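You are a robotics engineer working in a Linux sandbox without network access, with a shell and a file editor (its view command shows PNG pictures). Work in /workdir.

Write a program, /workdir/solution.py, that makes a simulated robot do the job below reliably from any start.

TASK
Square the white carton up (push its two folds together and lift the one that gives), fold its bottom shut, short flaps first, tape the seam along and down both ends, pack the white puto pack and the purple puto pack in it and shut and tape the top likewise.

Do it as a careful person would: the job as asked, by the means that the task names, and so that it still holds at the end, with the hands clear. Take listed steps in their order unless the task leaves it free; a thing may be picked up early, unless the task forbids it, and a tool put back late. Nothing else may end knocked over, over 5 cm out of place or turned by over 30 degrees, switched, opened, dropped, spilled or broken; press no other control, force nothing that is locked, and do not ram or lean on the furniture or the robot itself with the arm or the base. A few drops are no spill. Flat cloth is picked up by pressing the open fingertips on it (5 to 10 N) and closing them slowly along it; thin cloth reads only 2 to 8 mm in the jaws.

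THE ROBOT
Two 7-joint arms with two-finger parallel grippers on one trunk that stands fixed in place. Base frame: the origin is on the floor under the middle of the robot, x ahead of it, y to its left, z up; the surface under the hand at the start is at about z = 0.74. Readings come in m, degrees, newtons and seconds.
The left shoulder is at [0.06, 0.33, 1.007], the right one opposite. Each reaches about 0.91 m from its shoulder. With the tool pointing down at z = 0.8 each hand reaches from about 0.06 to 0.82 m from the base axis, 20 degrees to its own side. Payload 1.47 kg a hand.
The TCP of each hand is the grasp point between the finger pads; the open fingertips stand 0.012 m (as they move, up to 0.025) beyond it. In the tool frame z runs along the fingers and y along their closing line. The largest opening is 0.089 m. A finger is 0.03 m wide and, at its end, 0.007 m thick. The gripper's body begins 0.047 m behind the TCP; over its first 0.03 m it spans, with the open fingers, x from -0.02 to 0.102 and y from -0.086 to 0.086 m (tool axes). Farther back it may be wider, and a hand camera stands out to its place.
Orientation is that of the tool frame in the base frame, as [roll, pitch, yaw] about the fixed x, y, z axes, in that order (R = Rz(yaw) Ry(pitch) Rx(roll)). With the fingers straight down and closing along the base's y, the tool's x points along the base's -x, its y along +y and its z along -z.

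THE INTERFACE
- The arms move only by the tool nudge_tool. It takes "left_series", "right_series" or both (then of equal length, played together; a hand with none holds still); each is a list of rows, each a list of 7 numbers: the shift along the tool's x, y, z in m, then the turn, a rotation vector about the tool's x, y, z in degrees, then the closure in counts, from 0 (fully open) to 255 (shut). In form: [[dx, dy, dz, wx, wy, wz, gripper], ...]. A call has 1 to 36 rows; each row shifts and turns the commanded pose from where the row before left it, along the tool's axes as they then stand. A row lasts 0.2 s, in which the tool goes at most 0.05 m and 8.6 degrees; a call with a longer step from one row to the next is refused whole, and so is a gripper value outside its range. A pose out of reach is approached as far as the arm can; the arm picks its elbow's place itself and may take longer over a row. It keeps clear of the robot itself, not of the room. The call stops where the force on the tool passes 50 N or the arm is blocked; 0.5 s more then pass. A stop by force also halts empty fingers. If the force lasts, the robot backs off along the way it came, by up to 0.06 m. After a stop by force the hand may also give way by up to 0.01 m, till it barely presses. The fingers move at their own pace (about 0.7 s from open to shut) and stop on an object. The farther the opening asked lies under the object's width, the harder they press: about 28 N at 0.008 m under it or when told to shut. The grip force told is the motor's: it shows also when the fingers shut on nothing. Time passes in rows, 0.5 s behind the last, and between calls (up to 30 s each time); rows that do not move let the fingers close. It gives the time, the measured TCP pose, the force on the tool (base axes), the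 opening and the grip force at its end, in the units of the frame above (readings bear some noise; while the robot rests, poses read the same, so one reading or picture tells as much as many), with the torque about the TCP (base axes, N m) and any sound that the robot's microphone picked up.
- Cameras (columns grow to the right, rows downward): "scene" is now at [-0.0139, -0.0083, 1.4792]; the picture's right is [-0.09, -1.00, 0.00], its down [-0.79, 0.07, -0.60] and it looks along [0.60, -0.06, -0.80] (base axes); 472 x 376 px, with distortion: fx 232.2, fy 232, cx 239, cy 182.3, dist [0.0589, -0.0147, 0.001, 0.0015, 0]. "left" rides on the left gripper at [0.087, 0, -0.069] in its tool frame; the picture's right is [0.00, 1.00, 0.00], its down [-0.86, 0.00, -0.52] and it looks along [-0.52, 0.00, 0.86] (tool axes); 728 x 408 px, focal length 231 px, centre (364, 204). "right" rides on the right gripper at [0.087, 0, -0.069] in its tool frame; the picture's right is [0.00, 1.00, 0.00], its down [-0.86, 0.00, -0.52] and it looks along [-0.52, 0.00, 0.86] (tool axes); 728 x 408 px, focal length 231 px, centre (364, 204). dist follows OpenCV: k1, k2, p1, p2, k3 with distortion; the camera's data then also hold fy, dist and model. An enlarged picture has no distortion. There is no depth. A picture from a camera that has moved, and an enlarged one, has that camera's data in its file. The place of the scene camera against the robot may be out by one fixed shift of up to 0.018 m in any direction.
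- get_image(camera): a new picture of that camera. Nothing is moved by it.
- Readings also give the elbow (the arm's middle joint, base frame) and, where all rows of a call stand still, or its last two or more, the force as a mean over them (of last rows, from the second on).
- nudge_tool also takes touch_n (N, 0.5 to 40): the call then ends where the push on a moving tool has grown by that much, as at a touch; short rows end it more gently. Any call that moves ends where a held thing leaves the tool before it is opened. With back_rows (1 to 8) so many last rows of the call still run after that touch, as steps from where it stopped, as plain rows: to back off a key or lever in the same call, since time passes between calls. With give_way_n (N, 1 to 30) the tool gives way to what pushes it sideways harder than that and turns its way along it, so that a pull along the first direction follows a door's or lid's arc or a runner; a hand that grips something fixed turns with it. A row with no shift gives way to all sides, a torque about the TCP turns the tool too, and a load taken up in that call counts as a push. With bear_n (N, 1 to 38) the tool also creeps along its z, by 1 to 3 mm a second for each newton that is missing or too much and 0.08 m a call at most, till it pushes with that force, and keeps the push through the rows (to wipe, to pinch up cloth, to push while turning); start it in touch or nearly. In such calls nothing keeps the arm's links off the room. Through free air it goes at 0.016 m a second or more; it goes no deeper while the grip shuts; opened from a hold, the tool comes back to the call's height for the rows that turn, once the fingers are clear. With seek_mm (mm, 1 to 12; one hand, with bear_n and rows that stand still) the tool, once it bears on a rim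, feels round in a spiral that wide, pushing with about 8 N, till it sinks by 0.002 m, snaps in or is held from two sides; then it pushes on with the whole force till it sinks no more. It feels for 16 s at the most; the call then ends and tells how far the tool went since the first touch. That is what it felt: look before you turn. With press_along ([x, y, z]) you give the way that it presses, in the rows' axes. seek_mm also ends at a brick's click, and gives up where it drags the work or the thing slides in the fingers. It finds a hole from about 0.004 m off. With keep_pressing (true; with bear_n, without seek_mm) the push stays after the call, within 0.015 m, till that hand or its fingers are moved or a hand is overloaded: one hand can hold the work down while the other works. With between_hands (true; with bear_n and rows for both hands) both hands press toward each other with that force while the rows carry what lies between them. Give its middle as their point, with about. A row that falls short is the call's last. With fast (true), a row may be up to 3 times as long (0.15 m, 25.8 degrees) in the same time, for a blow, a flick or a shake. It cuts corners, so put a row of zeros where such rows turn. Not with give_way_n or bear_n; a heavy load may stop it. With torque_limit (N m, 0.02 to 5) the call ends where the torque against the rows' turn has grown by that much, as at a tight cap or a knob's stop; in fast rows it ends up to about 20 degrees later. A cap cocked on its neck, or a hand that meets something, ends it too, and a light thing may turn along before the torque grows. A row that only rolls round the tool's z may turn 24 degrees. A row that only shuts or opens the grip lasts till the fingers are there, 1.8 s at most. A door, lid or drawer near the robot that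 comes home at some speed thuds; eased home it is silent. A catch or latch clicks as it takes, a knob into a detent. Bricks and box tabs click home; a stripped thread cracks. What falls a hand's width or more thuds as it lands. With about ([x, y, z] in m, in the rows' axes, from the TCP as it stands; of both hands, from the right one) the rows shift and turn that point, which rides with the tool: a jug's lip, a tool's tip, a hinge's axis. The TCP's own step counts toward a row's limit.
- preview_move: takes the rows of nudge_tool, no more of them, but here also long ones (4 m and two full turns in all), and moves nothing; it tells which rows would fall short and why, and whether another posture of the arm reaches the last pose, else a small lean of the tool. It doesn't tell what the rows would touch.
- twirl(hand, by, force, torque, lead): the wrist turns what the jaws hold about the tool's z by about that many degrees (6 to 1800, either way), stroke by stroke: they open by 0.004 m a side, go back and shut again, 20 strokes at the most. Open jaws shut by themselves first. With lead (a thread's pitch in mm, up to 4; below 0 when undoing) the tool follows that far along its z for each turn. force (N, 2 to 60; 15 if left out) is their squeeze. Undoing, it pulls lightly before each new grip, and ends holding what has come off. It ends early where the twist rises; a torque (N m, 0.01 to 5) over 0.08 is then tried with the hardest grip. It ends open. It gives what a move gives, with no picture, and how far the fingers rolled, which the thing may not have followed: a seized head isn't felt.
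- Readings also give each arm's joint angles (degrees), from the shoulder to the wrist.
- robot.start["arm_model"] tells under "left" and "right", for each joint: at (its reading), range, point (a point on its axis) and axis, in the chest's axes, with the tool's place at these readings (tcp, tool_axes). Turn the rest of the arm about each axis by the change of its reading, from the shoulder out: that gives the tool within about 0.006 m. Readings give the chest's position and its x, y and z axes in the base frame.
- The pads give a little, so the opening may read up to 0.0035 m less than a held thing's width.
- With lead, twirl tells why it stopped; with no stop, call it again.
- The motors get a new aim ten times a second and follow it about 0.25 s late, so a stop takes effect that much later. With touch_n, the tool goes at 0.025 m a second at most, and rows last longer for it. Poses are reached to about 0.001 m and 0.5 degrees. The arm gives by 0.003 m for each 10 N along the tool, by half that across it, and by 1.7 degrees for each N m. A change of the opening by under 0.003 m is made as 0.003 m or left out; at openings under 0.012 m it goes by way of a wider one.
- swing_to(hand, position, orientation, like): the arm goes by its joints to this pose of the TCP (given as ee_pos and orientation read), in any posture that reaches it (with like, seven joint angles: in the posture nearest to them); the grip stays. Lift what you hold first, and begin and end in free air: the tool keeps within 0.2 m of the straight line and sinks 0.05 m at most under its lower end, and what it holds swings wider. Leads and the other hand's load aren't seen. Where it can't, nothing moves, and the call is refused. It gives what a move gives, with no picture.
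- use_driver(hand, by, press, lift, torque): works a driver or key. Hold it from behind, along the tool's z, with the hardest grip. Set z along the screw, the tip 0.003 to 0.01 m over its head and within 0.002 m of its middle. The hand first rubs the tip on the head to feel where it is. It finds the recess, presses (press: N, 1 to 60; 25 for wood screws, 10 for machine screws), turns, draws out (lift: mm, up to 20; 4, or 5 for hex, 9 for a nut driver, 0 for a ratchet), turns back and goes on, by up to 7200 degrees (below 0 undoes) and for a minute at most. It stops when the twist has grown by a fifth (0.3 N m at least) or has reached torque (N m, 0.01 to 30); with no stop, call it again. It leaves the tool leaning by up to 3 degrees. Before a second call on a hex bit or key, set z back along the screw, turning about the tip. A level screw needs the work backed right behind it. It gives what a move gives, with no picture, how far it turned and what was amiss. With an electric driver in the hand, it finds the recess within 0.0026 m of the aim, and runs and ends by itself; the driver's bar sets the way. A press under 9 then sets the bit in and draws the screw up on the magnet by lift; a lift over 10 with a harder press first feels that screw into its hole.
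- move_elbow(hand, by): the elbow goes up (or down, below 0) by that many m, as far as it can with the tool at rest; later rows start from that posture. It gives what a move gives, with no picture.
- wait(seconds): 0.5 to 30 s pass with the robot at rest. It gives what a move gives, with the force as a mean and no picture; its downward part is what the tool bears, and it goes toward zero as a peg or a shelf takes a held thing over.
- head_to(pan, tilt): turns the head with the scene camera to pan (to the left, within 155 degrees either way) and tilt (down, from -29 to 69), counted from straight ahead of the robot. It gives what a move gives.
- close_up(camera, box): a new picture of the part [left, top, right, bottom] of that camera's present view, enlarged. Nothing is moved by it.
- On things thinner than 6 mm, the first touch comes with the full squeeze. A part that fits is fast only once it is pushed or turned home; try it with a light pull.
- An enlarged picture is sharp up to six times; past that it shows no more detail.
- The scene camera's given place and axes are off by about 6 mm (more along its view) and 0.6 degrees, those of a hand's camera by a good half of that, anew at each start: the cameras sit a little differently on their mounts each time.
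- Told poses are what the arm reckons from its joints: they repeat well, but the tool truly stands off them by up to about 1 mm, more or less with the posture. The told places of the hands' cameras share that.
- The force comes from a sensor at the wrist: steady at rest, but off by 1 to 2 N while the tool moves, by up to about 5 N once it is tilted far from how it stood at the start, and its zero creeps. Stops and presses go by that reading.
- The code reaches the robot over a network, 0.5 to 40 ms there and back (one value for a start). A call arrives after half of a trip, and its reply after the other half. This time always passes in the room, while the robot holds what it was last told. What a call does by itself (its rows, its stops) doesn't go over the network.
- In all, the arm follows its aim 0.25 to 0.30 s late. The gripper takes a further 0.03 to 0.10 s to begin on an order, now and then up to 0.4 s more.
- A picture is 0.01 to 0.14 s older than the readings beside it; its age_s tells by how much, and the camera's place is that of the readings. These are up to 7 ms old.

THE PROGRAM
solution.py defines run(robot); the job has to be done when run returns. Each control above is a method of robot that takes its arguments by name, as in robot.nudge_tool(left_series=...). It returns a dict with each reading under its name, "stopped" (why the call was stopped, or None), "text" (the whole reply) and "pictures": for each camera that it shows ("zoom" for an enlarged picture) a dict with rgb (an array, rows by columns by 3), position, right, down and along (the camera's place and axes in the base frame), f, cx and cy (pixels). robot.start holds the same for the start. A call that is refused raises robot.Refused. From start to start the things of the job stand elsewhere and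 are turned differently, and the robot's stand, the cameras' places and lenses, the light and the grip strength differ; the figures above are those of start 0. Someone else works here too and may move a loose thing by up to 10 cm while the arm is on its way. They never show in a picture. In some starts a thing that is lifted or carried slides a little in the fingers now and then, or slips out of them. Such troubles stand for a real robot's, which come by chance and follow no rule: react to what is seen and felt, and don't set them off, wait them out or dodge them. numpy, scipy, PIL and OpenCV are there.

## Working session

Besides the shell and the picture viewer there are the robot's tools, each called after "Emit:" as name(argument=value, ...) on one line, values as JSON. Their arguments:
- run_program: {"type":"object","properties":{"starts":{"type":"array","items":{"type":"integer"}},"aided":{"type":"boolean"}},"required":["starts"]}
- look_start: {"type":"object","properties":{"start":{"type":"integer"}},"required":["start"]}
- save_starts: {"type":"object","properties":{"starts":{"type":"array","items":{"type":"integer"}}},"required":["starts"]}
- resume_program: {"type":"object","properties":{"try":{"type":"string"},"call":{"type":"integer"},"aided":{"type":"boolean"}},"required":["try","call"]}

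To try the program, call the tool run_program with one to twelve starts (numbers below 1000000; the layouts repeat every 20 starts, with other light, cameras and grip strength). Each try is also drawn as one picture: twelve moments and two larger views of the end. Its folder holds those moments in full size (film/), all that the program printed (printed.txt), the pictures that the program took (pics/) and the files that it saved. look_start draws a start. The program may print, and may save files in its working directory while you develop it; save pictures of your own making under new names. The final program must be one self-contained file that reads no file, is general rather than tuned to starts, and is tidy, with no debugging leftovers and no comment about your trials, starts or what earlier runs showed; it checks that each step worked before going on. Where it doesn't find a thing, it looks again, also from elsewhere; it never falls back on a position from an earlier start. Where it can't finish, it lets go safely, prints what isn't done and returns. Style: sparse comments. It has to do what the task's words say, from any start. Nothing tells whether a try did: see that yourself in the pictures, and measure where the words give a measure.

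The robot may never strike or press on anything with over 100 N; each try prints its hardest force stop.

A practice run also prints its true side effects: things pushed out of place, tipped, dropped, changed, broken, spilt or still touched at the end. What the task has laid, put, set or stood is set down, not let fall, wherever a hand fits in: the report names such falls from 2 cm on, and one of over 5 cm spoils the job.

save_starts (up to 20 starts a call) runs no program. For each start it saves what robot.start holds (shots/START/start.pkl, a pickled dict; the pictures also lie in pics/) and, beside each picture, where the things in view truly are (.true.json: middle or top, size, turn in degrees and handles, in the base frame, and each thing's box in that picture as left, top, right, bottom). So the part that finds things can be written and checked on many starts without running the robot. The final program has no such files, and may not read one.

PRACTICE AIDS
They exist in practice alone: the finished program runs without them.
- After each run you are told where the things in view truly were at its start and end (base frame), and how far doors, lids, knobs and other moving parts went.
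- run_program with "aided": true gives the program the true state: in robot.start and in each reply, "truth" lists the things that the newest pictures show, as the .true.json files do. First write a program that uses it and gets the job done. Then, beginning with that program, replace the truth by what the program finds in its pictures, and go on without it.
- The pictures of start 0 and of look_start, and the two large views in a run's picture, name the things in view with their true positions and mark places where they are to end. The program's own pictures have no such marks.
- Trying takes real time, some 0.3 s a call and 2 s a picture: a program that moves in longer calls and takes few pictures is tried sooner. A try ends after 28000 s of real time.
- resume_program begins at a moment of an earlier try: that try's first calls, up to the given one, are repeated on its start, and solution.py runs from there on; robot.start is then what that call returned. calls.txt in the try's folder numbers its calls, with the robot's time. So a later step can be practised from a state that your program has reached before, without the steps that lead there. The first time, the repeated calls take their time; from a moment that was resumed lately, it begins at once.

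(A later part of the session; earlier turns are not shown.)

```bash
cd /workdir && sed -n 1,360p dev/src/c_job.py
```

```text
# ---- the job

PACKS, GUN = ("white pack", "purple pack"), "tape gun"
END, TAIL = 0.113, 0.051                  # half the seam, and the tape's length down each end
WALL, TOP = 6.0, 7.0                      # the roller's press in N
TAKING_POSTURE = (-50, 5, 5, 150, -70, -35, 30)
TAPING_POSTURE = (46, -54, -28, 140, -38, 48, -156)
BRACING_POSTURE = (-22, 100, 100, 85, -50, 72, -68)


def by_tip(point, R, *grip, tip=TIP):
    return (point - tip * R[:, 2], R, *grip)


def leaning(out, lean, x):
    """The tool pointing down with its body leaning towards out."""
    return frame(-cos(lean) * Z - sin(lean) * out, x)


class Job:
    def __init__(self, robot):
        self.hands, self.eyes = Hands(robot), Eyes(robot)
        self.places = {}
        self.box = self.intended = self.hold = None
        self.wall = -0.6

    # ---- looking

    def overhead(self, at):
        return vec(min(at[0], 0.66) - 0.04, max(at[1], self.wall + 0.12), TABLE + 0.32), turn(Y, -31) @ FORWARD, 0

    def make_way(self, h, at):
        """Takes the other hand out of the way of a hand that is to go there."""
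        other = HANDS[h == "left"]
        if SIDE[other] * (self.hands.aim[other][0][1] - at[1]) < 0.28:
            self.hands.travel({other: [self.overhead(vec(0.48, at[1] + 0.36 * SIDE[other]))]})

    def find(self, name):
        """Looks down on the thing: where it was last seen, then from one place after another."""
        stations = [vec(0.48, y, TABLE) for y in ((-0.45, -0.15, 0.15) if name == GUN else (0.2, 0.5, -0.1))]
        for at in ([self.places[name].centre] if name in self.places else []) + stations:
            for _ in range(2):
                h = HANDS[int(at[1] < (-0.02 if name == GUN else -0.12))]
                self.make_way(h, at)
                self.hands.travel({h: [self.overhead(at)]})
                seen = self.eyes.thing(name, h, at, wide=True)
                if not seen or name != GUN or np.linalg.norm(seen.centre - at) < 0.08:
                    break
                at = seen.centre
            if seen:
                self.places[name] = seen
                return seen
        raise Trouble(f"the {name} is nowhere to be seen")

    def look(self):
        """Finds the carton with a hand camera at each end: as it was meant to become, or else as it was."""
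        guesses = [box for box in (self.intended, self.box) if box]
        for back in (0, 0, 0.06):
            x, y, _ = guesses[0].centre
            self.hands.travel({h: [(vec(x - back, np.clip(y, -0.16, 0.05) + 0.26 * SIDE[h], 1.08 + back),
                                    leaning(SIDE[h] * Y, 15, SIDE[h] * Y), 0)] for h in HANDS})
            seen = self.eyes.carton(*guesses)
            if seen and seen.near(guesses[0], 0.05):
                break
            guesses = [seen] if seen else [self.eyes.search(box) for box in guesses]
        if not seen:
            raise Trouble("the carton is nowhere to be seen")
        self.box, self.intended = seen, None
        return seen

    def approach(self, paths):
        self.hands.travel(paths)
        if self.eyes.moved(self.box):
            raise Trouble("the carton has been moved")

    def survey(self):
        hands = self.hands
        hands.shift({h: (1.08 - hands.aim[h][0][2]) * Z for h in HANDS})
        hands.travel({"left": [self.overhead(vec(0.48, 0.2))], "right": [self.overhead(vec(0.48, -0.45))]})
        self.box = self.eyes.search(Box(vec(0, 0), 0, "flat"))
        for name in PACKS:
            self.find(name)
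        self.home = self.find(GUN)
        self.wall = self.eyes.table_end(self.home)
        flat = self.look()
        if self.eyes.reversed(flat):
            self.box = flat.at(flat.centre, wrap(flat.yaw + 180))
        self.spot = vec(np.clip(flat.centre[0] - 0.02, 0.41, 0.50), -0.16, TABLE)
        self.bench = vec(min(self.spot[0], 0.48), -0.09, TABLE)
        self.stand = Place(vec(np.clip(self.home.centre[0], 0.49, self.spot[0] + 0.08), max(-0.5, self.wall + 0.16)), 5.0)
        self.raised = vec(self.spot[0] - 0.01, -0.42, TABLE + 0.22), HELD

    # ---- the packs

    def take_pack(self, name, height, offset=0.0):
        """Grips a pack with the TCP that high over its foot."""
        hands, level = self.hands, 0.17

        def grasp(z):
            R = frame(-Z, heading(wrap(self.places[name].yaw - 20, 180) + 20))
            return self.places[name].centre + z * Z - offset * R[:, 0], R, 0

        for _ in range(8):
            expected = self.places[name]
            self.make_way("left", expected.centre)
            hands.travel({"left": [grasp(level), grasp(height)]})
            seen = self.eyes.thing(name, "left", expected.centre)
            still = seen and seen.near(expected, 0.015)
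            if still and level < 0.17:
                break
            level = 0.1 if still else 0.17
            if not seen:
                hands.shift({"left": 0.15 * Z})
            self.places[name] = seen or self.find(name)
        else:
            raise Trouble(f"the {name} isn't seen clearly")
        hands.go("left", grasp(0.075))
        if hands.go("left", grasp(height), touch=4, step=0.004):
            raise Trouble(f"a finger came down on the {name}")
        hands.close("left", 125)
        if abs(hands.gap("left") - 0.055) > 0.005:
            raise Trouble(f"missed the {name}")
        hands.load["left"], self.held_at = name, height

    def set_pack(self, to):
        """Sets the pack down there, or further left if something is in the way."""
        hands, name = self.hands, self.hands.load["left"]
        for place in (to, to + 0.07 * Y, to + 0.14 * Y):
            p, R = hands.aim["left"]
            high = max(p[2], TABLE + self.held_at + 0.07)
            hands.go("left", (vec(*p[:2], high), R), (vec(*place[:2], high), FORWARD), (place + (self.held_at + 0.06) * Z, FORWARD))
            hands.go("left", (place + (self.held_at - 0.004) * Z, FORWARD), touch=2.5, step=0.005)
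            if hands.pose("left")[0][2] < TABLE + self.held_at + 0.025:
                break
        hands.load["left"], self.places[name] = None, Place(place, 0.0)
        hands.close("left", 0)
        hands.shift({"left": 0.14 * Z})

    def park(self, name, y):
        self.take_pack(name, 0.031)
        self.set_pack(vec(self.bench[0] - 0.03, y, TABLE))

    def pack(self, name, side):
        """Lowers a pack beside a long wall, rolled and weaving so that the gripper passes between the flaps."""
        hands, box = self.hands, self.box
        self.take_pack(name, 0.053, 0.012)
        out = side * box.far
        rolled = leaning(-out, 18, -box.left)
        edge = box.centre + 0.006 * Z + 0.0165 * out + 0.012 * box.left
        low = edge + 0.028 * (cos(18) * out + sin(18) * Z) - 0.053 * rolled[:, 2]
        way = [(low + up * Z - inward * out, rolled)
               for up, inward in ((0.2, 0.007), (0.075, 0.007), (0.06, 0.014), (0.03, 0.014), (0.018, 0.002), (-0.001, 0))]
        hands.shift({"left": 0.2 * Z})
        self.approach({"left": way})
        hands.go("left", *way[1:], touch=6, step=0.005)
        if hands.pose("left")[0][2] > low[2] + 0.02:
            hands.go("left", *[pose for pose in way[::-1] if pose[0][2] > hands.aim["left"][0][2]], step=0.015)
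            raise Trouble(f"the {name} caught on its way in")
        hands.load["left"] = None
        hands.close("left", closure(0.064))
        hands.shift({"left": 0.008 * Z})
        # The lower finger pushes the pack against the wall while the other passes over its lid.
        hands.close("left", closure(0.033))
        if hands.gap("left") > 0.04:
            hands.close("left", closure(0.064))
        hands.go("left", way[3], way[2], way[0], step=0.015)
        hands.go("left", (box.centre + 0.27 * Z + 0.03 * box.left, leaning(box.left, 20, -box.left), 0))
        if not self.eyes.inside(name, box, side):
            raise Trouble(f"the {name} isn't seen in the carton")
        self.look()

    # ---- squaring

    def slide_flat(self):
        """Drags the flat carton under two fingertips until it lies square in front of the robot."""
        hands, place = self.hands, self.bench - 0.03 * Y
        stages = np.linspace(0, 1, 13)

        def at(h, s, z):
            line = heading(90 + np.clip(swivel / 2, -25, 25) + swivel * (np.clip(1.4 * s - 0.4, 0, 1) - 1))
            middle = flat.centre + (place - flat.centre) * min(1, 1.6 * s) - 0.0005 * abs(swivel) * sin(180 * s) * X
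            return by_tip(middle + SIDE[h] * 0.11 * line + z * Z, leaning(SIDE[h] * line, 8, np.cross(line, Z)), 255)

        for _ in range(5):
            flat = self.box
            if np.linalg.norm(flat.centre - place) < 0.02 and abs(flat.yaw) < 6:
                return
            swivel = np.clip(-flat.yaw, -80, 80)
            self.approach({h: [at(h, 0, 0.15)] + [at(h, s, 0.01) for s in stages[::2]] for h in HANDS})
            hands.move({h: [at(h, 0, 0.018)] for h in HANDS})
            height = {}
            for h in HANDS:
                if not hands.go(h, at(h, 0, 0.002), touch=2.5, step=0.002):
                    raise Trouble("the flat carton isn't under the fingers")
                height[h] = hands.aim[h][0][2] - at(h, 0, 0)[0][2] - 0.002
            hands.move({h: [at(h, 0, height[h])] for h in HANDS})
            hands.move({h: [at(h, s, height[h]) for s in stages] for h in HANDS}, step=0.012, twist=3)
            hands.move({h: [at(h, 1, 0.12)] for h in HANDS})
            self.box = flat.at(place, flat.yaw + swivel)
            self.look()
        raise Trouble("the flat carton doesn't follow the fingers")

    def square(self):
        """Pushes the folds together, lifts the right one and leads it past upright, since the card springs back."""
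        if self.box.stance != "flat":
            return
        self.slide_flat()
        hands, flat = self.hands, self.box
        u = -flat.left

        def finger(h, point, lean):
            return by_tip(point, leaning(-SIDE[h] * u, lean, flat.far), 255)

        lean = {"left": 8, "right": 10}
        beside = {h: flat.centre - SIDE[h] * 0.206 * u for h in HANDS}
        self.approach({h: [finger(h, beside[h] + z * Z, lean[h]) for z in (0.12, 0)] for h in HANDS})
        hands.move({h: [finger(h, beside[h] + 0.011 * Z, lean[h])] for h in HANDS})
        for h in HANDS:
            hands.shift({h: -0.017 * Z}, touch=3, step=0.002)
        hands.shift({"left": 0.012 * u + 0.0003 * Z, "right": 0.0055 * Z}, step=0.004)
        if not hands.shift({"right": -0.04 * u}, touch=4, step=0.002):
            raise Trouble("the flat carton isn't between the fingers")
        (stop, left_axes), (start, right_axes) = hands.aim["left"], hands.aim["right"]
        toe = stop + TIP * left_axes[:, 2]

        def fold(angle, press):
            return start + (0.15 - press) * (cos(angle) * u + sin(angle) * Z) - 0.15 * (cos(2) * u + sin(2) * Z), right_axes

        self.intended = Box(flat.centre - 0.075 * u, flat.yaw, "lying")
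        hands.go("right", fold(2, 0.004), fold(7, 0.006), fold(8, 0.011), step=0.003)
        arc = ((15, 0.010, 8), (25, 0.007, 8), (40, 0.004, 8), (55, 0.003, 18), (70, 0.002, 27), (82, 0.002, 35), (92, 0.003, 41))
        hands.move({"right": [fold(a, press) for a, press, _ in arc],
                    "left": [finger("left", toe + 0.008 * (sin(tilt) - sin(8)) * Z, tilt) for *_, tilt in arc]}, step=0.008, twist=3)
        press = 0.003
        while hands.force("right")[2] < 7:
            press += 0.001
            if press > 0.012:
                raise Trouble("the carton's fold slipped off the finger")
            hands.go("right", fold(92, press))
        hands.shift({"left": -0.04 * u + 0.02 * Z}, step=0.01)
        hands.shift({"left": -0.14 * u + 0.16 * Z})
        hands.go("right", *[fold(a, press) for a in range(96, 121, 4)], step=0.006)
        hands.go("right", *[fold(a, press) for a in (125, 130, 135, 140, 145)], step=0.002, touch=5)
        hands.wait(8)
        hands.go("right", *[fold(a, -0.002) for a in (130, 120, 110, 100, 90, 80)], step=0.008)
        hands.shift({"right": 0.03 * u + 0.08 * Z})
        if self.look().stance == "flat":
            raise Trouble("the carton fell flat again")

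    # ---- turning over

    def carry(self, stance, place):
        """Squeezes the carton by its ends and brings it to the place; for a new stance its near side turns up."""
        hands, box = self.hands, self.box
        roll = 90 * (stance != box.stance)
        after = Box(place, 0.0, stance, OPEN, max(box.back, box.flaps[0])) if roll else box.at(place, 0.0)
        if not roll and box.near(after, 0.012) and abs(box.yaw) < 4:
            return
        lifted = max(box.height, after.height) + (0.055 if roll else 0.002)
        middle = box.centre + (box.height + 0.008) * Z - (0.015 if roll and stance == "upright" else 0) * box.far
        aim = turn(box.left, -0.37 * roll) @ -Z

        def pinch(h, half, up=0.0):
            out = SIDE[h] * box.left
            R = frame(cos(42) * aim - sin(42) * out, out)
            return middle + half * out + up * Z - R @ vec(-0.014, 0, 0.0238), R, 110

        def carried(pose, s, height):
            R = turn(Z, -box.yaw * s) @ turn(box.left, roll * s)
            centre = box.centre + s * (after.centre - box.centre) + height * Z
            return centre + R @ (pose[0] - box.centre - box.height * Z), R @ pose[1]

        stages = np.linspace(0, 1, 16)
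        self.approach({h: [pinch(h, 0.18, 0.16), pinch(h, 0.15, 0.04), pinch(h, 0.125)]
                       + [carried(pinch(h, 0.11), s, lifted) for s in stages[::3]] for h in HANDS})
        hands.move({h: [pinch(h, 0.15, 0.04), pinch(h, 0.135)] for h in HANDS})
        # A push of this size only builds up once the carton has slid against the other hand.
        if not hands.move({h: [pinch(h, 0.10)] for h in HANDS}, touch=3, step=0.003):
            raise Trouble("the carton isn't between the hands")
        hands.shift({h: -0.0035 * SIDE[h] * box.left for h in HANDS})
        held, self.intended = dict(hands.aim), after
        over = min(lifted, after.height + 0.012)
        hands.move({h: [carried(held[h], s, lifted) for s in stages] + [carried(held[h], 1, over)] for h in HANDS},
                   step=0.02, twist=6.1)
        hands.move({h: [carried(held[h], 1, after.height - (0.012 if roll else 0))] for h in HANDS}, touch=2, step=0.002)
        hands.shift({h: 0.012 * SIDE[h] * after.left for h in HANDS}, step=0.004)
        hands.shift({h: 0.04 * SIDE[h] * after.left + 0.14 * Z for h in HANDS})
        seen = self.look()
        if seen.stance != stance or not seen.near(after, 0.03):
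            raise Trouble("the carton slipped from the hands")
        if roll and seen.near(after, 0.012):
            # The hands know better where they have set it than the cameras do.
            self.eyes.bias += seen.centre - after.centre
            self.box = seen.at(after.centre, seen.yaw)

    # ---- flaps

    def check_folded(self, flaps, *sides):
        self.box = self.box.folded(flaps)
        box = self.look()
        if min(self.eyes.flap(box, heading(box.yaw + side)) for side in sides) < 40:
            raise Trouble("a flap still stands up")

    def fold_short(self):
        self.carry(self.box.stance, self.bench)
        hands, box = self.hands, self.box

        def finger(h, angle, clear=0.0, reach=0.048):
            out = SIDE[h] * box.left
            R = leaning(out, 15, out)
            normal, along = cos(angle) * out + sin(angle) * Z, cos(angle) * Z - sin(angle) * out
            hinge = box.top + 0.1115 * out - 0.003 * Z
            return by_tip(hinge + reach * along + normal * (0.0015 + clear + 0.016 * abs(R[:, 0] @ normal)), R, 255)

        self.approach({h: [finger(h, 0, 0.03, 0.11), finger(h, 120)] for h in HANDS})
        hands.move({h: [finger(h, 0, 0.025)] for h in HANDS})
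        hands.move({h: [finger(h, a) for a in range(0, 121, 10)] for h in HANDS}, step=0.008)
        hands.wait(8)
        hands.move({h: [finger(h, a) for a in (105, 90, 75, 60)] for h in HANDS}, step=0.01)
        hands.shift({h: 0.1 * Z + 0.03 * SIDE[h] * box.left for h in HANDS})
        self.check_folded((0, 65, 0, 65), 90, -90)

    def on_edge(self, out, angle, press, lean, aside=0.0):
        """The shut fingertips bearing on a long flap's free edge, which folds it without sliding the carton."""
        box = self.box
        R = leaning(out, lean, -box.far)
        edge = box.top + 0.0765 * out + 0.0755 * (cos(angle) * Z - sin(angle) * out)
        return by_tip(edge + aside * out + press * R[:, 2], R, 255)

    def fold_near(self):
        """The left hand holds both short flaps down until the near long flap has passed over their edges."""
        hands, box = self.hands, self.box
        R = leaning(box.far, 10, box.far)
        hold = lambda z, aside=0.0: by_tip(box.top + 0.028 * box.far + aside * box.left + z * Z, R, 0, tip=0.0123)
        edge = lambda angle, press: self.on_edge(-box.far, angle, press, 25)
        self.approach({"left": [hold(0.12, 0.2), hold(0.055), hold(0)], "right": [edge(0, -0.05), edge(88, 0)]})
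        hands.move({"left": [hold(0.055, 0.08), hold(0.05)], "right": [edge(0, -0.03), edge(0, -0.012)]})
        hands.go("left", hold(-0.011), step=0.01)
        hands.go("right", edge(0, 0.003), step=0.004)
        hands.go("right", *[edge(a, 0.003) for a in range(5, 31, 5)], step=0.004)
        hands.go("left", hold(0.055), hold(0.06, 0.1), hold(0.12, 0.24))
        hands.go("right", *[edge(a, 0.003) for a in (36, 42, 50, 60, 70, 80)], step=0.007)
        self.let_rise(edge)
        self.check_folded((47, 87, 0, 87), 180)

    def fold_far(self):
        hands, box = self.hands, self.box
        edge = lambda angle, press: self.on_edge(box.far, angle, press, 3, 0.004)
        self.approach({"right": [edge(0, -0.05), edge(88, 0)]})
        hands.go("right", edge(0, -0.012))
        hands.go("right", edge(0, 0.003), step=0.004)
        hands.go("right", *[edge(a, 0.003) for a in range(5, 86, 8)], step=0.006)
        self.let_rise(edge)
        self.check_folded((47, 87, 47, 87), 0)

    def let_rise(self, edge):
        self.hands.wait(4)
        self.hands.go("right", *[edge(a, -0.002) for a in (70, 55, 40)], step=0.012)
```

```bash
cd /workdir && sed -n 361,690p dev/src/c_job.py
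```

```text
        self.hands.shift({"right": 0.09 * Z})

    # ---- handling the tape gun

    @staticmethod
    def on_gun(place, point, axes, up=0.0):
        return place.of_gun(point) + up * Z, turn(Z, place.yaw) @ axes

    def grip_gun(self, h, p, R):
        hands = self.hands
        hands.go(h, (p + 0.05 * Z, R, 130))
        if hands.go(h, (p, R), step=0.005, touch=5) and hands.aim[h][0][2] > p[2] + 0.004:
            raise Trouble("a finger came down on the tape gun")
        hands.close(h, 255)
        if abs(hands.gap(h) - 0.021) > 0.005:
            raise Trouble("missed the tape gun's handle")
        hands.load[h] = GUN

    def leave_gun(self, h, place):
        hands = self.hands
        hands.load[h], self.hold, self.places[GUN] = None, None, place
        hands.close(h, 130)
        hands.shift({h: -0.05 * hands.aim[h][1][:, 2] + 0.01 * Z}, step=0.015)
        hands.shift({h: 0.22 * Z})

    def slide_gun(self, h, gun, place):
        grasp, end = self.on_gun(gun, HANDLE, FORWARD), self.on_gun(place, HANDLE, FORWARD, 0.001)
        self.hands.travel({h: [(*self.on_gun(gun, HANDLE, FORWARD, 0.25), 130), grasp, end]})
        self.grip_gun(h, *grasp)
        self.hands.go(h, end, step=0.012, twist=3)
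        self.leave_gun(h, place)

    def drag_gun(self, h, gun, way):
        """Draws the gun along with the fingertips pressed on its roll."""
        hands, R = self.hands, leaning(unit(way), 15, unit(way))
        tip = lambda z, s=0: by_tip(vec(*gun.of_gun(ROLL)[:2], TABLE + z) + s * way, R, 255)
        hands.travel({h: [tip(0.3), tip(0.05), tip(0.05, 1)]})
        if not hands.go(h, tip(0.035), touch=4, step=0.005):
            raise Trouble("the tape gun isn't under the fingers")
        hands.bear(h, -Z, 9, 0.5)
        hands.shift({h: way}, step=0.005, touch=20)
        hands.shift({h: (TABLE + 0.32 - hands.aim[h][0][2]) * Z})
        self.places[GUN] = Place(gun.centre + way, gun.yaw)

    def upend_gun(self, h, gun, place):
        """Lets the gun hang from its butt, turns it and lays it down nose first on its plate."""
        hands, over, length = self.hands, gun.stance == "over", 0.284
        butt, ahead = gun.of_gun(BUTT), heading(place.yaw)
        nose = place.of_gun(BUTT) * (1, 1, 0) + length * ahead + TABLE * Z
        high = TABLE + 0.34 + (self.box.height + 0.11) * ((butt[1] - self.box.centre[1]) * (nose[1] - self.box.centre[1]) < 0)
        above, landing = vec(nose[0] - 0.2, nose[1], high), nose - 0.13 * ahead + 0.31 * Z
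        tilt = -60 * over

        def path(spin, side):
            axes = lambda s, t: turn(Z, gun.yaw + s * spin) @ turn(Y, -t) @ turn(Z, side) @ FORWARD
            lay = lambda a: (nose + length * (cos(a) * Z - sin(a) * ahead), axes(1, tilt * min(1, (84 - a) / 50)))
            hang = [(vec(*butt[:2], high), axes(0, 0)), *[(above, axes(s, -30)) for s in np.linspace(0, 1, 7)],
                    (vec(*landing[:2], high), axes(1, tilt)), (landing, axes(1, tilt))]
            return [(butt + 0.25 * Z, axes(0, 0), 130), (butt, axes(0, 0)), *hang, lay(45), lay(84)], lay

        spin = wrap(place.yaw + 180 * over - gun.yaw)
        poses, lay = hands.easiest(h, [path(s, side) for side in (0, 180) for s in (spin, spin - np.copysign(360, spin))])
        hands.travel({h: poses})
        self.grip_gun(h, *poses[1])
        hands.go(h, *poses[2:-2], step=0.02, twist=5)
        if not hands.shift({h: -0.13 * Z}, touch=1.5, step=0.003):
            raise Trouble("the tape gun's nose finds no table")
        p = hands.aim[h][0]
        angle = np.degrees(np.arccos(min((p[2] - TABLE) / length, 0.97)))
        nose += p - lay(angle)[0] + (lay(angle)[0][2] - p[2]) * Z
        hands.go(h, *[lay(a) for a in np.linspace(angle, 80, 8)], step=0.012)
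        hands.go(h, lay(84), touch=5, step=0.003)
        self.leave_gun(h, place)

    def free_spot(self, point):
        """The nearest place, on the same side of the carton, where a hand has room to come down."""
        x, y, middle = np.clip(point[0], self.spot[0] - 0.2, self.spot[0] + 0.16), point[1], self.box.centre[1]
        if self.box.stance != "flat":
            y = min(y, middle - 0.21) if y < middle else max(y, middle + 0.21)
        return vec(x, max(y, self.wall + 0.1), point[2])

    def place_gun(self, goal, tolerance=0.025):
        """Brings the gun to lie there on its plate, from wherever and however it lies."""
        for _ in range(12):
            gun, h, place = self.find(GUN), "right", goal
            upright = gun.stance == "right way up"
            there = lambda: upright and gun.near(place, tolerance) and abs(wrap(gun.yaw - place.yaw)) < 12
            if there():
                return
            beyond = gun.centre[1] > self.box.centre[1]
            if beyond:
                # Left of the carton, the left hand first lays it within reach of the right one.
                h, place = "left", Place(vec(0.48, self.box.centre[1] + 0.25), 0)
                if there():
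                    h, place = "right", goal
            slides = upright and abs(wrap(gun.yaw - place.yaw)) < 75 and beyond == (h == "left")
            grip = gun.of_gun(HANDLE if slides else BUTT)
            way = self.free_spot(grip) - grip
            self.make_way(h, grip)
            if gun.stance == "on edge":
                across = heading(gun.yaw + 90)
                self.drag_gun(h, gun, np.copysign(0.08, across @ (place.centre - gun.centre)) * across)
            elif gun.score < 0.25:
                self.drag_gun(h, gun, 0.08 * unit(place.centre - gun.centre))
            elif np.linalg.norm(way) > 0.015:
                self.drag_gun(h, gun, unit(way) * min(np.linalg.norm(way) + 0.02, 0.12))
            elif slides:
                self.slide_gun(h, gun, place)
            else:
                self.upend_gun(h, gun, place)
        raise Trouble("the tape gun won't lie as it should")

    def swing_gun(self, pose, posture, elbow):
        q = self.hands.arms["right"].solve(np.radians(posture), *pose, elbow)
        if q is None:
            raise Trouble("out of the right arm's reach")
        self.hands.swing("right", *pose, q)

    def take_gun(self):
        """Takes the gun and swings it, nose down, to the carton's right end."""
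        hands, gun, self.hold = self.hands, self.places[GUN], (HANDLE, HELD)
        self.grip_gun("right", *self.on_gun(gun, *self.hold))
        axes, hub = self.eyes.held_gun(*hands.pose("right"))
        self.hub_error = hub - axes.T @ (ROLL - HANDLE)
        if np.linalg.norm(self.hub_error) > 0.025:
            self.leave_gun("right", gun)
            raise Trouble("the tape gun's handle is gripped in the wrong place")
        hands.go("right", self.on_gun(gun, *self.hold, 0.09), self.raised, step=0.04)
        self.raised_posture = hands.joints("right")
        self.swing_gun(self.roller_at(-END - 0.06, 0.04, -2), TAPING_POSTURE, 0 * Z)
        if not self.regard_hold():
            raise Trouble("the tape gun has slid in the fingers")

    def regard_hold(self):
        """Measures how the gun now sits in the fingers; returns whether that is good enough to tape."""
        axes, hub = self.eyes.held_gun(*self.hands.pose("right"))
        self.hold = ROLL - axes @ (hub - self.hub_error), axes
        return np.linalg.norm(self.hold[0] - HANDLE) < 0.015 and np.linalg.norm(rotvec(axes @ HELD.T)) < np.radians(10)

    def put_gun(self):
        hands = self.hands
        if np.linalg.norm(rotvec(hands.aim["right"][1] @ HELD.T)) > 1.5:
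            hands.go("right", self.roller_at(-END - 0.06, 0.04, -2), step=0.04)
            hands.swing("right", *self.raised, self.raised_posture)
        self.regard_hold()
        hands.go("right", *[self.on_gun(self.stand, *self.hold, up) for up in (0.09, 0.02)], step=0.04)
        hands.go("right", self.on_gun(self.stand, *self.hold, -0.004), touch=3, step=0.004)
        self.leave_gun("right", self.stand)

    # ---- taping

    def roller_at(self, along, up, tilt):
        """The roller's middle over the seam; the handle tilts from upright towards the left."""
        box, (grip, axes) = self.box, self.hold
        G = frame(-box.far, -sin(tilt) * box.left - cos(tilt) * Z)
        return box.face + along * box.left + up * Z + self.bias - G @ (ROLLER - grip), G @ axes

    def pressing(self, along, up, tilt, facing, force):
        """The roller pressed on a point of the seam that faces so many degrees up from the left."""
        normal, limp = vec(cos(facing), sin(facing)), vec(cos(tilt - 9.5), -sin(tilt - 9.5))
        give = force * (0.0005 * normal + 0.0012 * limp * (limp @ normal))
        return self.roller_at(*(vec(along, up) + 0.012 * normal - give), tilt)

    def roll(self, *stops, step=0.006):
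        """Rolls through the stops and sets the press right at the last."""
        hands, (*_, tilt, facing, force) = self.hands, stops[-1]
        normal = cos(facing) * self.box.left + sin(facing) * Z
        give = 0.0005 + 0.0012 * cos(facing + tilt - 9.5) ** 2
        for _ in range(8):
            hands.go("right", *[self.pressing(*stop) for stop in stops], step=step, twist=4)
            lack = force - hands.force("right") @ normal
            if abs(lack) < 1.2:
                return
            self.bias, stops = self.bias - normal * np.clip(lack * give, -0.005, 0.005), stops[-1:]
        raise Trouble("the roller doesn't bear on the carton")

    def tape_first_end(self):
        """The left hand holds the long flaps shut while the tape goes up the right end and onto them."""
        hands, box = self.hands, self.box
        R = leaning(box.left, 11, box.left)
        hold = lambda z: by_tip(box.face + 0.03 * box.left + z * Z, R, 82, tip=0.021)
        self.bias = np.zeros(3)
        self.swing_gun(self.on_gun(self.places[GUN], HANDLE, HELD, 0.2), TAKING_POSTURE, Z)
        self.approach({"left": [hold(0.12), hold(0)]})
        hands.go("left", hold(0.06))
        hands.go("left", hold(0), step=0.01)
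        hands.bear("left", -Z, 13, 0.6)
        self.take_gun()
        hands.go("right", self.roller_at(-END - 0.04, -0.01, -2), self.roller_at(-END - 0.03, -TAIL, -2))
        hands.tare("right")
        self.roll((-END, -TAIL, -2, 180, WALL), step=0.004)
        self.roll((-END, -0.03, -2, 180, WALL))
        self.roll((-END, -0.008, -2, 180, WALL))
        corner = [(-END + 0.001, 0, -2, facing, WALL) for facing in (180, 150, 120, 90)]
        self.roll(*corner, (-END + 0.009, 0, -2, 90, TOP), step=0.003)
        self.roll((-0.08, 0, -2, 90, TOP))
        self.roll((-0.055, 0, -2, 90, TOP))
        hands.shift({"left": 0.07 * Z + 0.03 * box.left})

    def tape_second_end(self):
        """Tapes along the seam and, with the left hand bracing the carton from behind, down the left end."""
        hands, box = self.hands, self.box
        out = heading(box.yaw + 55)
        R = leaning(out, 60, -out)
        hold = lambda z: by_tip(box.face + 0.045 * box.far + 0.035 * box.left + (z + 0.014) * Z, R, 255)
        aside = hold(0.07)[0] + 0.02 * box.far + 0.06 * box.left, R, 255
        ready = vec(aside[0][0], 0.18, 1.1), R, 255
        arm = hands.arms["left"]
        q = arm.solve(np.radians(BRACING_POSTURE), *hold(0)[:2], Y - 0.2 * Z)
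        if q is None:
            raise Trouble("the carton is out of the left arm's reach")
        hands.go("left", (ready[0] - 0.05 * X, hands.aim["left"][1], 255))
        hands.swing("left", *ready[:2], arm.follow(q, [aside, ready])[0])
        for along, tilt in ((-0.025, 9), (0.005, 20), (0.035, 30), (0.065, 40), (0.095, 50)):
            self.roll((along, 0, tilt, 90, TOP), step=0.012)
        hands.go("left", aside, hold(0.03), hold(0.008))
        hands.tare("left")
        hands.bear("left", -Z, 13, 0.7)
        self.roll((END - 0.003, 0, 50, 90, TOP))
        hands.go("right", self.roller_at(END + 0.018, 0.011, 50), step=0.005)
        # The wall's rim would jam the roller, so the tape is dabbed on past it.
        for up in (-0.003, -0.011, -0.02):
            hands.go("right", self.roller_at(END + 0.018, up, 50), step=0.005)
            self.roll((END, up, 50, 0, WALL), step=0.004)
            if up > -0.02:
                hands.go("right", self.roller_at(END + 0.018, up, 50), step=0.005)
        self.roll((END, -0.036, 50, 0, WALL))
        self.roll((END, -TAIL, 50, 0, WALL))
        # Raising the handle brings the blade onto the tape.
        for tilt, back in ((42, 0), (38, 0.002), (34, 0.005), (30, 0.008)):
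            hands.go("right", self.pressing(END + back, -TAIL, tilt, 0, WALL), twist=3)
            if hands.heard("snap"):
                break
        hands.go("right", self.roller_at(END + 0.035, -TAIL, 36), step=0.006)
        hands.go("left", hold(0.03), aside, ready)
        hands.go("right", self.roller_at(END + 0.04, 0.04, 32), self.roller_at(0, 0.04, 10))

    def tape(self):
        if self.eyes.taped(self.box):
            self.box = self.box.folded(SHUT)
            return
        self.place_gun(self.stand)
        self.carry(self.box.stance, self.spot)
        self.tape_first_end()
        self.tape_second_end()
        self.intended = self.box.folded(SHUT)
        self.put_gun()
        if not self.eyes.taped(self.look()):
            raise Trouble("the tape doesn't cover the seam and both ends")

    # ---- the whole of it

    def free_hand(self, h):
        """Lifts the hand clear, after putting down what it still holds."""
        hands = self.hands
        if abs(hands.gap(h) - (0.021 if hands.load[h] == GUN else 0.055)) > 0.005:
            hands.load[h] = None
        if hands.load[h] in PACKS:
            self.set_pack(self.places[hands.load[h]].centre)
        elif hands.load[h] and self.hold:
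            self.bias = np.zeros(3)
            hands.shift({h: 0.003 * np.clip(hands.force(h), -8, 8)}, step=0.006)
            hands.shift({h: max(0, self.roller_at(0, 0.05, 0)[0][2] - hands.aim[h][0][2]) * Z}, step=0.015)
            self.put_gun()
        elif hands.load[h]:
            hands.shift({h: (TABLE + 0.03 - hands.aim[h][0][2]) * Z}, touch=8, step=0.005)
            self.leave_gun(h, self.places[GUN])
        elif hands.aim[h][0][2] < TABLE + 0.32:
            hands.shift({h: -0.03 * hands.aim[h][1][:, 2]}, step=0.01)
            hands.shift({h: max(0, TABLE + 0.33 - hands.aim[h][0][2]) * Z})

    def back_off(self):
        for h in HANDS * 2:
            try:
                self.free_hand(h)
            except Trouble as why:
                print(f"backing off: {why}")
        self.hold = self.hold if self.hands.load["right"] else None

    def attempt(self, name, step, *how):
        for tries in range(1, 7):
            try:
                if tries > 1 and step != self.survey:
                    self.look()
                return step(*how)
            except Trouble as why:
                print(f"{name}: {why}")
                self.back_off()
        raise Trouble(f"gave up after {tries} tries")

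    def steps(self):
        yield "find the things", self.survey
        yield "lay the tape gun ready", self.place_gun, self.stand
        for name, y in zip(sorted(PACKS, key=lambda n: -self.places[n].centre[1]), (0.48, 0.34)):
            yield f"set the {name} aside", self.park, name, y
        yield "square the carton", self.square
        yield "turn it bottom up", self.carry, "inverted", self.bench
        yield from self.shutting("bottom")
        yield "turn it on its side", self.carry, "lying", self.bench
        yield "stand it upright", self.carry, "upright", self.bench
        for name, side in zip(PACKS, (1, -1)):
            yield f"pack the {name}", self.pack, name, side
        yield from self.shutting("top")
        yield "put the tape gun back", self.place_gun, self.home, 0.02

    def shutting(self, end):
        yield f"fold the short {end} flaps", self.fold_short
        yield f"fold the near {end} flap", self.fold_near
        yield f"fold the far {end} flap", self.fold_far
        yield f"tape the {end}", self.tape
        if end == "bottom":
            yield "lay the tape gun aside", self.place_gun, self.stand


def run(robot):
    job = Job(robot)
    for name, step, *how in job.steps():
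        try:
            job.attempt(name, step, *how)
        except Trouble as why:
            print(f"Not done: {name} ({why}), nor the steps after it.")
            return
    print("The carton is squared, packed, shut and taped.")
```

```bash
cd /workdir && cat dev/src/d_log.py dev/exp.py dev/fake.py dev/ev.sh dev/lg.py dev/looks.py; ls dev; ls
```

```text
import inspect
np.set_printoptions(precision=3, suppress=True, linewidth=200)
import builtins, traceback
_LOG = None
def print(*a, **k):
    global _LOG
    if __name__ == 'solution': return builtins.print(*a, **k)
    _LOG = _LOG or open('log.txt', 'w')
    builtins.print(*a, **k, file=_LOG, flush=True)
def guarded(fn):
    def run(robot):
        try: fn(robot)
        except Exception as e:
            print(traceback.format_exc()); builtins.print('FAILED', repr(e)[:200], [f'{f.name}:{f.lineno}' for f in traceback.extract_tb(e.__traceback__)][-5:])
    return run
def _where():
    f = [x for x in inspect.stack(0) if x.frame.f_locals.get('self').__class__.__name__ == 'Job']
    return f"{f[0].function}:{f[0].lineno}" if f else ''
def _logged(fn):
    def w(self, *a, **k):
        hs = [a[0]] if isinstance(a[0], str) else list(a[0])
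        try:
            return fn(self, *a, **k)
        finally:
            n = self.now; o = f"{n['time']:.0f} {_where()} {'SW' if fn.__name__ == 'swing' else ''}"
            for h in hs:
                p = self.pose(h)[0]; e = (p - self.aim[h][0]) * 1000
                o += f" {h[0]}{p} F{self.force(h)}" + (f" e{e.round(0)}" if np.linalg.norm(e) > 2 else '')
                if fn.__name__ == 'swing' or k.get('step') == 0.04: o += f" q{np.degrees(self.joints(h)).round(0)}"
            extra = [l for l in n.get('text', '').split('\n') if not l.startswith(('time', 'left_', 'right_', 'chest', 'head', 'stopped', 'truth')) and 'joints allow' not in l and l.strip()]
            if extra: o += ' !! ' + ' | '.join(extra)[:400]
            print(' '.join(o.replace('. ', ' ').replace('.]', ']').replace('[ ', '[').split()), (n['stopped'] or '').replace('the force on the tool changed by as much as was asked', 'touch').replace('stopped in ', '').split(';')[0][:90], n.get('sound') or '')
    return w
Hands.move = _logged(Hands.move); Hands.swing = _logged(Hands.swing)
_init = Hands.__init__
def _hands(self, robot):
    if 'arm_model' not in robot.start: robot.start['arm_model'] = ARM_MODEL
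    _init(self, robot)
    for h in HANDS:
        if self.now[h + '_grip_force'] > 5: self.grip[h] = 255 if self.gap(h) < 0.04 else 125
Hands.__init__ = _hands
ARM_MODEL = {"left": {"at": [40.29, -7.44, -11.89, 121.38, -1.65, 65.94, -150.81], "range": [[-175.0, 175.0], [-116.0, 118.0], [-175.0, 175.0], [-3.0, 181.0], [-175.0, 175.0], [-95.0, 178.0], [-175.0, 175.0]], "point": [[0.06, 0.33, 0.0], [0.06, 0.33, 0.0], [0.031, 0.3545, 0.2905], [0.0769, 0.3299, 0.2972], [0.3786, 0.164, 0.2281], [0.3786, 0.164, 0.2281], [0.4449, 0.1269, 0.1311]], "axis": [[0.0, 0.0, -1.0], [0.6466, 0.7628, 0.0], [0.0988, -0.0838, -0.9916], [0.477, 0.8785, -0.0267], [-0.7971, 0.4452, 0.4081], [0.4874, 0.8732, -0.0004], [0.0006, 0.0001, 1.0]], "slides": [False, False, False, False, False, False, False], "tcp": [0.4448, 0.1269, -0.0187], "tool_axes": [[-1.0, -0.0004, 0.0006], [-0.0004, 1.0, -0.0001], [-0.0006, -0.0001, -1.0]]}, "right": {"at": [81.35, -31.15, -48.09, 121.83, -23.01, 80.95, -138.48], "range": [[-175.0, 175.0], [-116.0, 118.0], [-175.0, 175.0], [-3.0, 181.0], [-175.0, 175.0], [-95.0, 178.0], [-175.0, 175.0]], "point": [[0.06, -0.33, 0.0], [0.06, -0.33, 0.0], [0.0372, -0.4798, 0.2508], [0.0804, -0.456, 0.2689], [0.362, -0.2469, 0.2853], [0.362, -0.2469, 0.2853], [0.4189, -0.1966, 0.1883]], "axis": [[0.0, 0.0, 1.0], [-0.9886, 0.1504, 0.0], [-0.0778, -0.5114, 0.8558], [-0.5646, 0.7301, 0.3849], [0.7391, 0.6548, -0.1578], [-0.6633, 0.7484, -0.0012], [0.0004, -0.0012, -1.0]], "slides": [False, False, False, False, False, False, False], "tcp": [0.419, -0.1968, 0.0385], "tool_axes": [[-1.0, -0.0004, -0.0004], [-0.0004, 1.0, -0.0012], [0.0004, -0.0012, -1.0]]}}


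# vision logging: every view is saved with the truth, where there is one
import pickle
_T, _N = {}, [0]
def _view(self, camera):
    r = self.robot.get_image(camera=camera); p = dict(r['pictures'][camera]); fresh = set()
    for t in r.get('truth') or []: _T[t['name']] = t; fresh.add(t['name'])
    _N[0] += 1; q = dict(p); q['rgb'] = cv2.imencode('.png', np.asarray(p['rgb']))[1]
    pickle.dump(dict(where=_where(), by=inspect.stack(0)[1].function, camera=camera, pics={camera: q}, truth=dict(_T), fresh=fresh, shift=self.scene_shift), open(f'view{_N[0]:03d}.pkl', 'wb'))
    return View(p, self.scene_shift * (camera == "scene"))
Eyes.view = _view
def _box_truth(stance):
    P = lambda n: vec(*_T['white carton ' + n]['centre'])
    if stance == 'flat':
        a, b = P('left wall'), P('back wall'); u = unit((b - a) * [1, 1, 0]); return a + .111 * u, np.degrees(np.arctan2(u[1], u[0])) + 90
    a, b = P('left wall'), P('right wall'); d = a - b
    return (a + b) / 2, wrap(np.degrees(np.arctan2(d[1], d[0])) - 90, 180)
def _told(name):
    fn = getattr(Eyes, name)
    def w(self, *a, **k):
        r = fn(self, *a, **k); o = r
        try:
            if isinstance(r, Box):
                o = f"{r.stance} {r.centre[:2]} {r.yaw:.1f}"
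                c, y = _box_truth(r.stance); o += f" err{((r.centre - c)[:2] * 1000).round()} {wrap(r.yaw - y):.1f}"
            elif isinstance(r, Place):
                o = f"{a[0]} {r.stance.split()[0]} {r.centre[:2]} {r.yaw:.0f} s={r.score:.2f}"
                t = _T['red tape gun' if a[0] == GUN else a[0].replace(' ', ' puto ')]
                o += f" err{((r.centre - t['centre'])[:2] * 1000).round()} {wrap(r.yaw - t['yaw'], 180):.0f} t{t.get('tilt')}"
            elif name == 'held_gun':
                o = f"pitch {np.degrees(rotvec(r[0] @ HELD.T)[1]):.1f} grip {((ROLL - r[0] @ r[1] - HANDLE) * 1000).round()}"
        except KeyError: pass
        if name != 'moved' or r: print(f'   V{_N[0]} {name}', o)
        return r
    setattr(Eyes, name, w)
for _n in 'thing table_end search carton moved reversed flap taped inside held_gun'.split(): _told(_n)


run = guarded(run)
"""Kinematic stand-in for the robot, to catch errors and reach problems offline."""
import sys,pickle,json,glob,numpy as np
sys.path.insert(0,'/workdir'); sys.path.insert(0,'/workdir/dev')
import solution as M
from scipy.spatial.transform import Rotation as Rot
import ik3
from lay import truth
class Fake:
    class Refused(Exception): pass
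    def __init__(s,n):
        s.start=pickle.load(open(f'/workdir/shots/{n}/start.pkl','rb')); s.T=truth(n); s.start['truth']=list(s.T.values())
        s.arm={h:M.Arm(s.start['arm_model'][h],np.array([0,0,1.007])) for h in M.HANDS}
        s.q={h:np.radians(s.start[h+'_joint angles']) for h in M.HANDS}; s.g={h:0 for h in M.HANDS}; s.t=0; s.worst={}
        s.cmd={h:s.arm[h].chain(s.q[h])[:2] for h in M.HANDS}; s.wall=-0.62 if 'red tape gun' not in s.T else max(-.82,s.T['red tape gun']['centre'][1]-.21)
    def note(s,k,v):
        w=M._where().split(':')[0]; 
        if v[0]<s.worst.get((w,k),(9e9,))[0]: s.worst[w,k]=(*v,M._where())
    def check(s):
        for h in M.HANDS:
            m,j=ik3.margin(h,s.q[h][None]); s.note('lim',(m,h,j)); s.note('clr',(*ik3.clear(h,s.q[h],s.wall),h))
        a,b=(ik3.caps(h,s.q[h]) for h in M.HANDS)
        s.note('arms',min((ik3.segd(*a[i][:2],*b[k][:2])-a[i][2]-b[k][2],i,k) for i in a for k in b))
    def reply(s,stopped=None):
        r=dict(stopped=stopped,time=s.t,text='')
        for h in M.HANDS:
            p,R=s.arm[h].chain(s.q[h])[:2]; gap=0.0887*(1-s.g[h]/255)
            if s.g[h]==125: gap=.055
            if s.g[h]==255: gap=.021
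            r.update({h+'_ee_pos':p,h+'_orientation':Rot.from_matrix(R).as_euler('xyz',degrees=True),h+'_wrist_force':[0,0,8*(M._where().startswith('square') and h=='right' and p[2]<.93 and p[2]>.895)],h+'_finger_gap':gap,h+'_joint angles':np.degrees(s.q[h]),h+'_grip_force':0,h+'_elbow':s.arm[h].chain(s.q[h])[2][3]})
        return r
    def nudge_tool(s,touch_n=None,**k):
        if M._where().startswith(('take_pack','grip_gun','pack:','set_pack')): touch_n=None
        n=len(next(iter(k.values()))); assert 1<=n<=36
        for i in range(int(n*0.55) if touch_n else n):
            for h in M.HANDS:
                if h+'_series' in k:
                    r=np.array(k[h+'_series'][i]); assert np.linalg.norm(r[:3])<=.05 and np.linalg.norm(r[3:6])<=8.6 and 0<=r[6]<=255
                    p,R=s.cmd[h]; s.cmd[h]=(p+R@r[:3],R@Rot.from_rotvec(r[3:6],degrees=True).as_matrix()); s.g[h]=r[6]
                    for _ in range(3): s.q[h]=np.clip(s.q[h]+s.arm[h].step(s.q[h],*s.cmd[h])[0],*s.arm[h].limits.T)
            s.t+=.2
            if i%3==2 or i==n-1: s.check()
        s.t+=.5
        return s.reply('the force on the tool changed by as much as was asked' if touch_n else None)
    def swing_to(s,hand,position,orientation,like):
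        s.cmd[hand]=(np.array(position),Rot.from_euler('xyz',orientation,degrees=True).as_matrix()); q0=s.q[hand]
        for a in np.linspace(0,1,8): s.q[hand]=q0+a*(np.radians(like)-q0); s.check()
        s.t+=4; return s.reply()
    def move_elbow(s,hand,by): return s.reply()
    def wait(s,seconds): s.t+=seconds; return s.reply()
    def get_image(s,camera): return {}
    def close_up(s,camera,box): return {}

WALLS={0:-.734,1:-.739,2:-.826,3:-.632,4:-.634,5:-.782,6:-.636,7:-.635,8:-.747,9:-.783,10:-.633,11:-.733,12:-.738,13:-.636,14:-.788,15:-.69,16:-.682,17:-.784,18:-.684,19:-.681}
G={1:(.57,-.511,13),3:(.36,-.416,0),5:(.472,-.606,22),12:(.48,-.55,20),15:(.598,-.514,25)}
def setup(n):
    r=Fake(n); r.wall=WALLS[n]; j=M.Job(r); E=j.eyes; T=r.T
    if 'red tape gun' not in T: T['red tape gun']=dict(centre=G[n][:2],yaw=G[n][2])
    def thing(name,*a,**k):
        t=T['red tape gun' if name==M.GUN else name.replace(' ',' puto ')]
        return j.places.get(name) or M.Place(t['centre'],t['yaw'])
    a,b=(np.array(T['white carton '+k]['centre']) for k in ('left wall','back wall')); u=M.unit((b-a)*[1,1,0])
    E.thing=thing; E.carton=lambda *g:g[0]; E.search=lambda box:box.at(a+.111*u,np.degrees(np.arctan2(u[1],u[0]))+90)
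    E.moved=E.reversed=lambda b:False; E.flap=lambda *a:60; E.taped=lambda b:b.flaps==M.SHUT; E.inside=lambda *a:True
    E.table_end=lambda g:r.wall; E.held_gun=lambda p,R:(M.HELD,M.HELD.T@(M.ROLL-M.HANDLE))
    j.roll=lambda *st,step=.006:j.hands.go('right',*[j.pressing(*x) for x in st],step=step,twist=4); j.hands.bear=lambda *a:None
    return r,j
def report(n,r,fn):
    import io,contextlib
    o=io.StringIO()
    with contextlib.redirect_stdout(o):
        try: fn(); e=''
        except M.Trouble as x: e=str(x)+' | '+(o.getvalue().splitlines() or [''])[-1]
    open(f'/tmp/fake{n}.txt','w').write(o.getvalue())
    return ' '.join(map(str,(n,f'{r.t:.0f}s',o.getvalue().count('SW'),'swings',e,[(k[1],round(float(v[0]),3),*v[1:]) for k,v in r.worst.items() if v[0]<{'lim':8,'clr':.015,'arms':.015}[k[1]]])))
def whole(n):
    r,j=setup(n)
    return report(n,r,lambda:[step(*how) for _,step,*how in j.steps()])
if __name__=='__main__':
    from multiprocessing import Pool
    with Pool(2) as P:
        for o in P.imap(whole,map(int,sys.argv[1:])): print(o,flush=True)
#!/bin/bash
# ev.sh RUN[_startN] [width]: troubles, sounds and in-hand poses of each start
case $1 in *_*) P=/workdir/runs/$1;; *) P="/workdir/runs/$1_start*";; esac
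for d in $P; do echo "== ${d##*/}"; grep -E "^[a-z_]+: |heard: [^r]|held \[|STALE|^solution.Trouble|^Trouble" $d/log.txt | sed 's/ q\[[^]]*\]//; s/\b0\./\./g; s/ [rl]\[[^]]*\]//; s/!! heard://; s/  */ /g; s/; the commanded pose.*//; s/stopped in row [0-9]* //; s/ e\[[^]]*\]//' | cut -c1-${2:-110} | tr '\n' ';' | sed 's/; held/ H/g'; echo; done
import sys,glob,re
# lg.py START PATTERN [n]: compact log lines
d=sorted(glob.glob(f'/workdir/runs/*_start{sys.argv[1]}'))[-1]
L=[re.sub(r' q\[[^]]*\]','',l.rstrip()) for l in open(d+'/log.txt')]
out=[];keep=False
for l in L:
    if re.match(r'\d+ ',l): keep=bool(re.search(sys.argv[2],l))
    if l.startswith(('Traceback','  File','During')) : keep=False
    if keep and l.strip():
        l=re.sub(r'\b0\.(\d)',r'.\1',l).replace('heard: ','').replace('tape_','').replace('_end','').replace(' (right hand)','').replace(' (left hand)','').replace(' lw=90 rw=90','')
        l=re.sub(r'stops so far[^|]*','',l)
        if l.startswith('    ') and out: out[-1]+=' <'+l.strip()+'>'
        else: out.append(l[:int(sys.argv[4]) if len(sys.argv)>4 else 150].rstrip())
print('\n'.join(out[-int(sys.argv[3]) if len(sys.argv)>3 else 0:]))
import sys,pickle,glob,cv2,numpy as np
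def load(f):
    d=pickle.load(open(f,'rb'))
    for p in d['pics'].values(): p['rgb']=cv2.imdecode(p['rgb'],1)
    return d
def sheet(ims,cols,w,out='/workdir/dev/m.png'):
    ims=[(cv2.resize(i,(w,int(i.shape[0]*w/i.shape[1])),interpolation=cv2.INTER_AREA if w<i.shape[1] else cv2.INTER_CUBIC),t) for i,t in ims]
    H=max(i.shape[0] for i,_ in ims); M=np.zeros(((len(ims)+cols-1)//cols*H,cols*w,3),np.uint8)
    for k,(i,t) in enumerate(ims):
        i=np.ascontiguousarray(i[...,::-1]); cv2.putText(i,t,(3,14),0,0.5,(0,255,255),1); M[k//cols*H:k//cols*H+i.shape[0],k%cols*w:k%cols*w+w]=i
    cv2.imwrite(out,M)
if __name__=='__main__':
    d=sorted(glob.glob(f'/workdir/runs/*{sys.argv[1]}'))[-1]
    if len(sys.argv)==2:
        for f in sorted(glob.glob(d+'/look*.pkl')):
            L=pickle.load(open(f,'rb')); print(f[-7:-4],L['label'],round(L['now']['time']),end='; ')
    else:
        ims=[]
        for a in sys.argv[4:]:
            n,c=a.rstrip('lrs'),a.lstrip('0123456789') or 'lrs'; L=load(f'{d}/look{int(n):03d}.pkl')
            ims+=[(p['rgb'],f"{n} {L['label']} {k}") for k,p in L['pics'].items() if k[0] in c]
        sheet(ims,int(sys.argv[2]),int(sys.argv[3]))
br.py
build.sh
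cam.py
crop.py
data.py
ev.sh
exp.py
exp_whole.py
fake.py
g.py
g2.py
gunview.py
idx.pkl
ik.py
ik10.py
ik11.py
ik12.py
ik13.py
ik2.py
ik3.py
ik4.py
ik5.py
ik6.py
ik7.py
ik8.py
ik9.py
kin.py
l2.sh
l3.sh
last.sh
lay.py
lg.py
lib0.py
lib1.py
log.sh
looks.py
m.png
m1.png
mont.py
o0.742.png
o0.785.png
ov.py
src
src_049
src_059
stats.py
t1.py
t10.pkl
t10.py
t10b.py
t11.pkl
t11.py
t12.py
t13.py
t14.py
t15.py
t2.pkl
t2.py
t3.py
t4.py
t5.py
t6.py
t7.py
t8.py
t9.pkl
t9.py
tab.py
tail.py
top.py
vt.py
__pycache__
dev
pics
runs
shots
solution.py
start0
```

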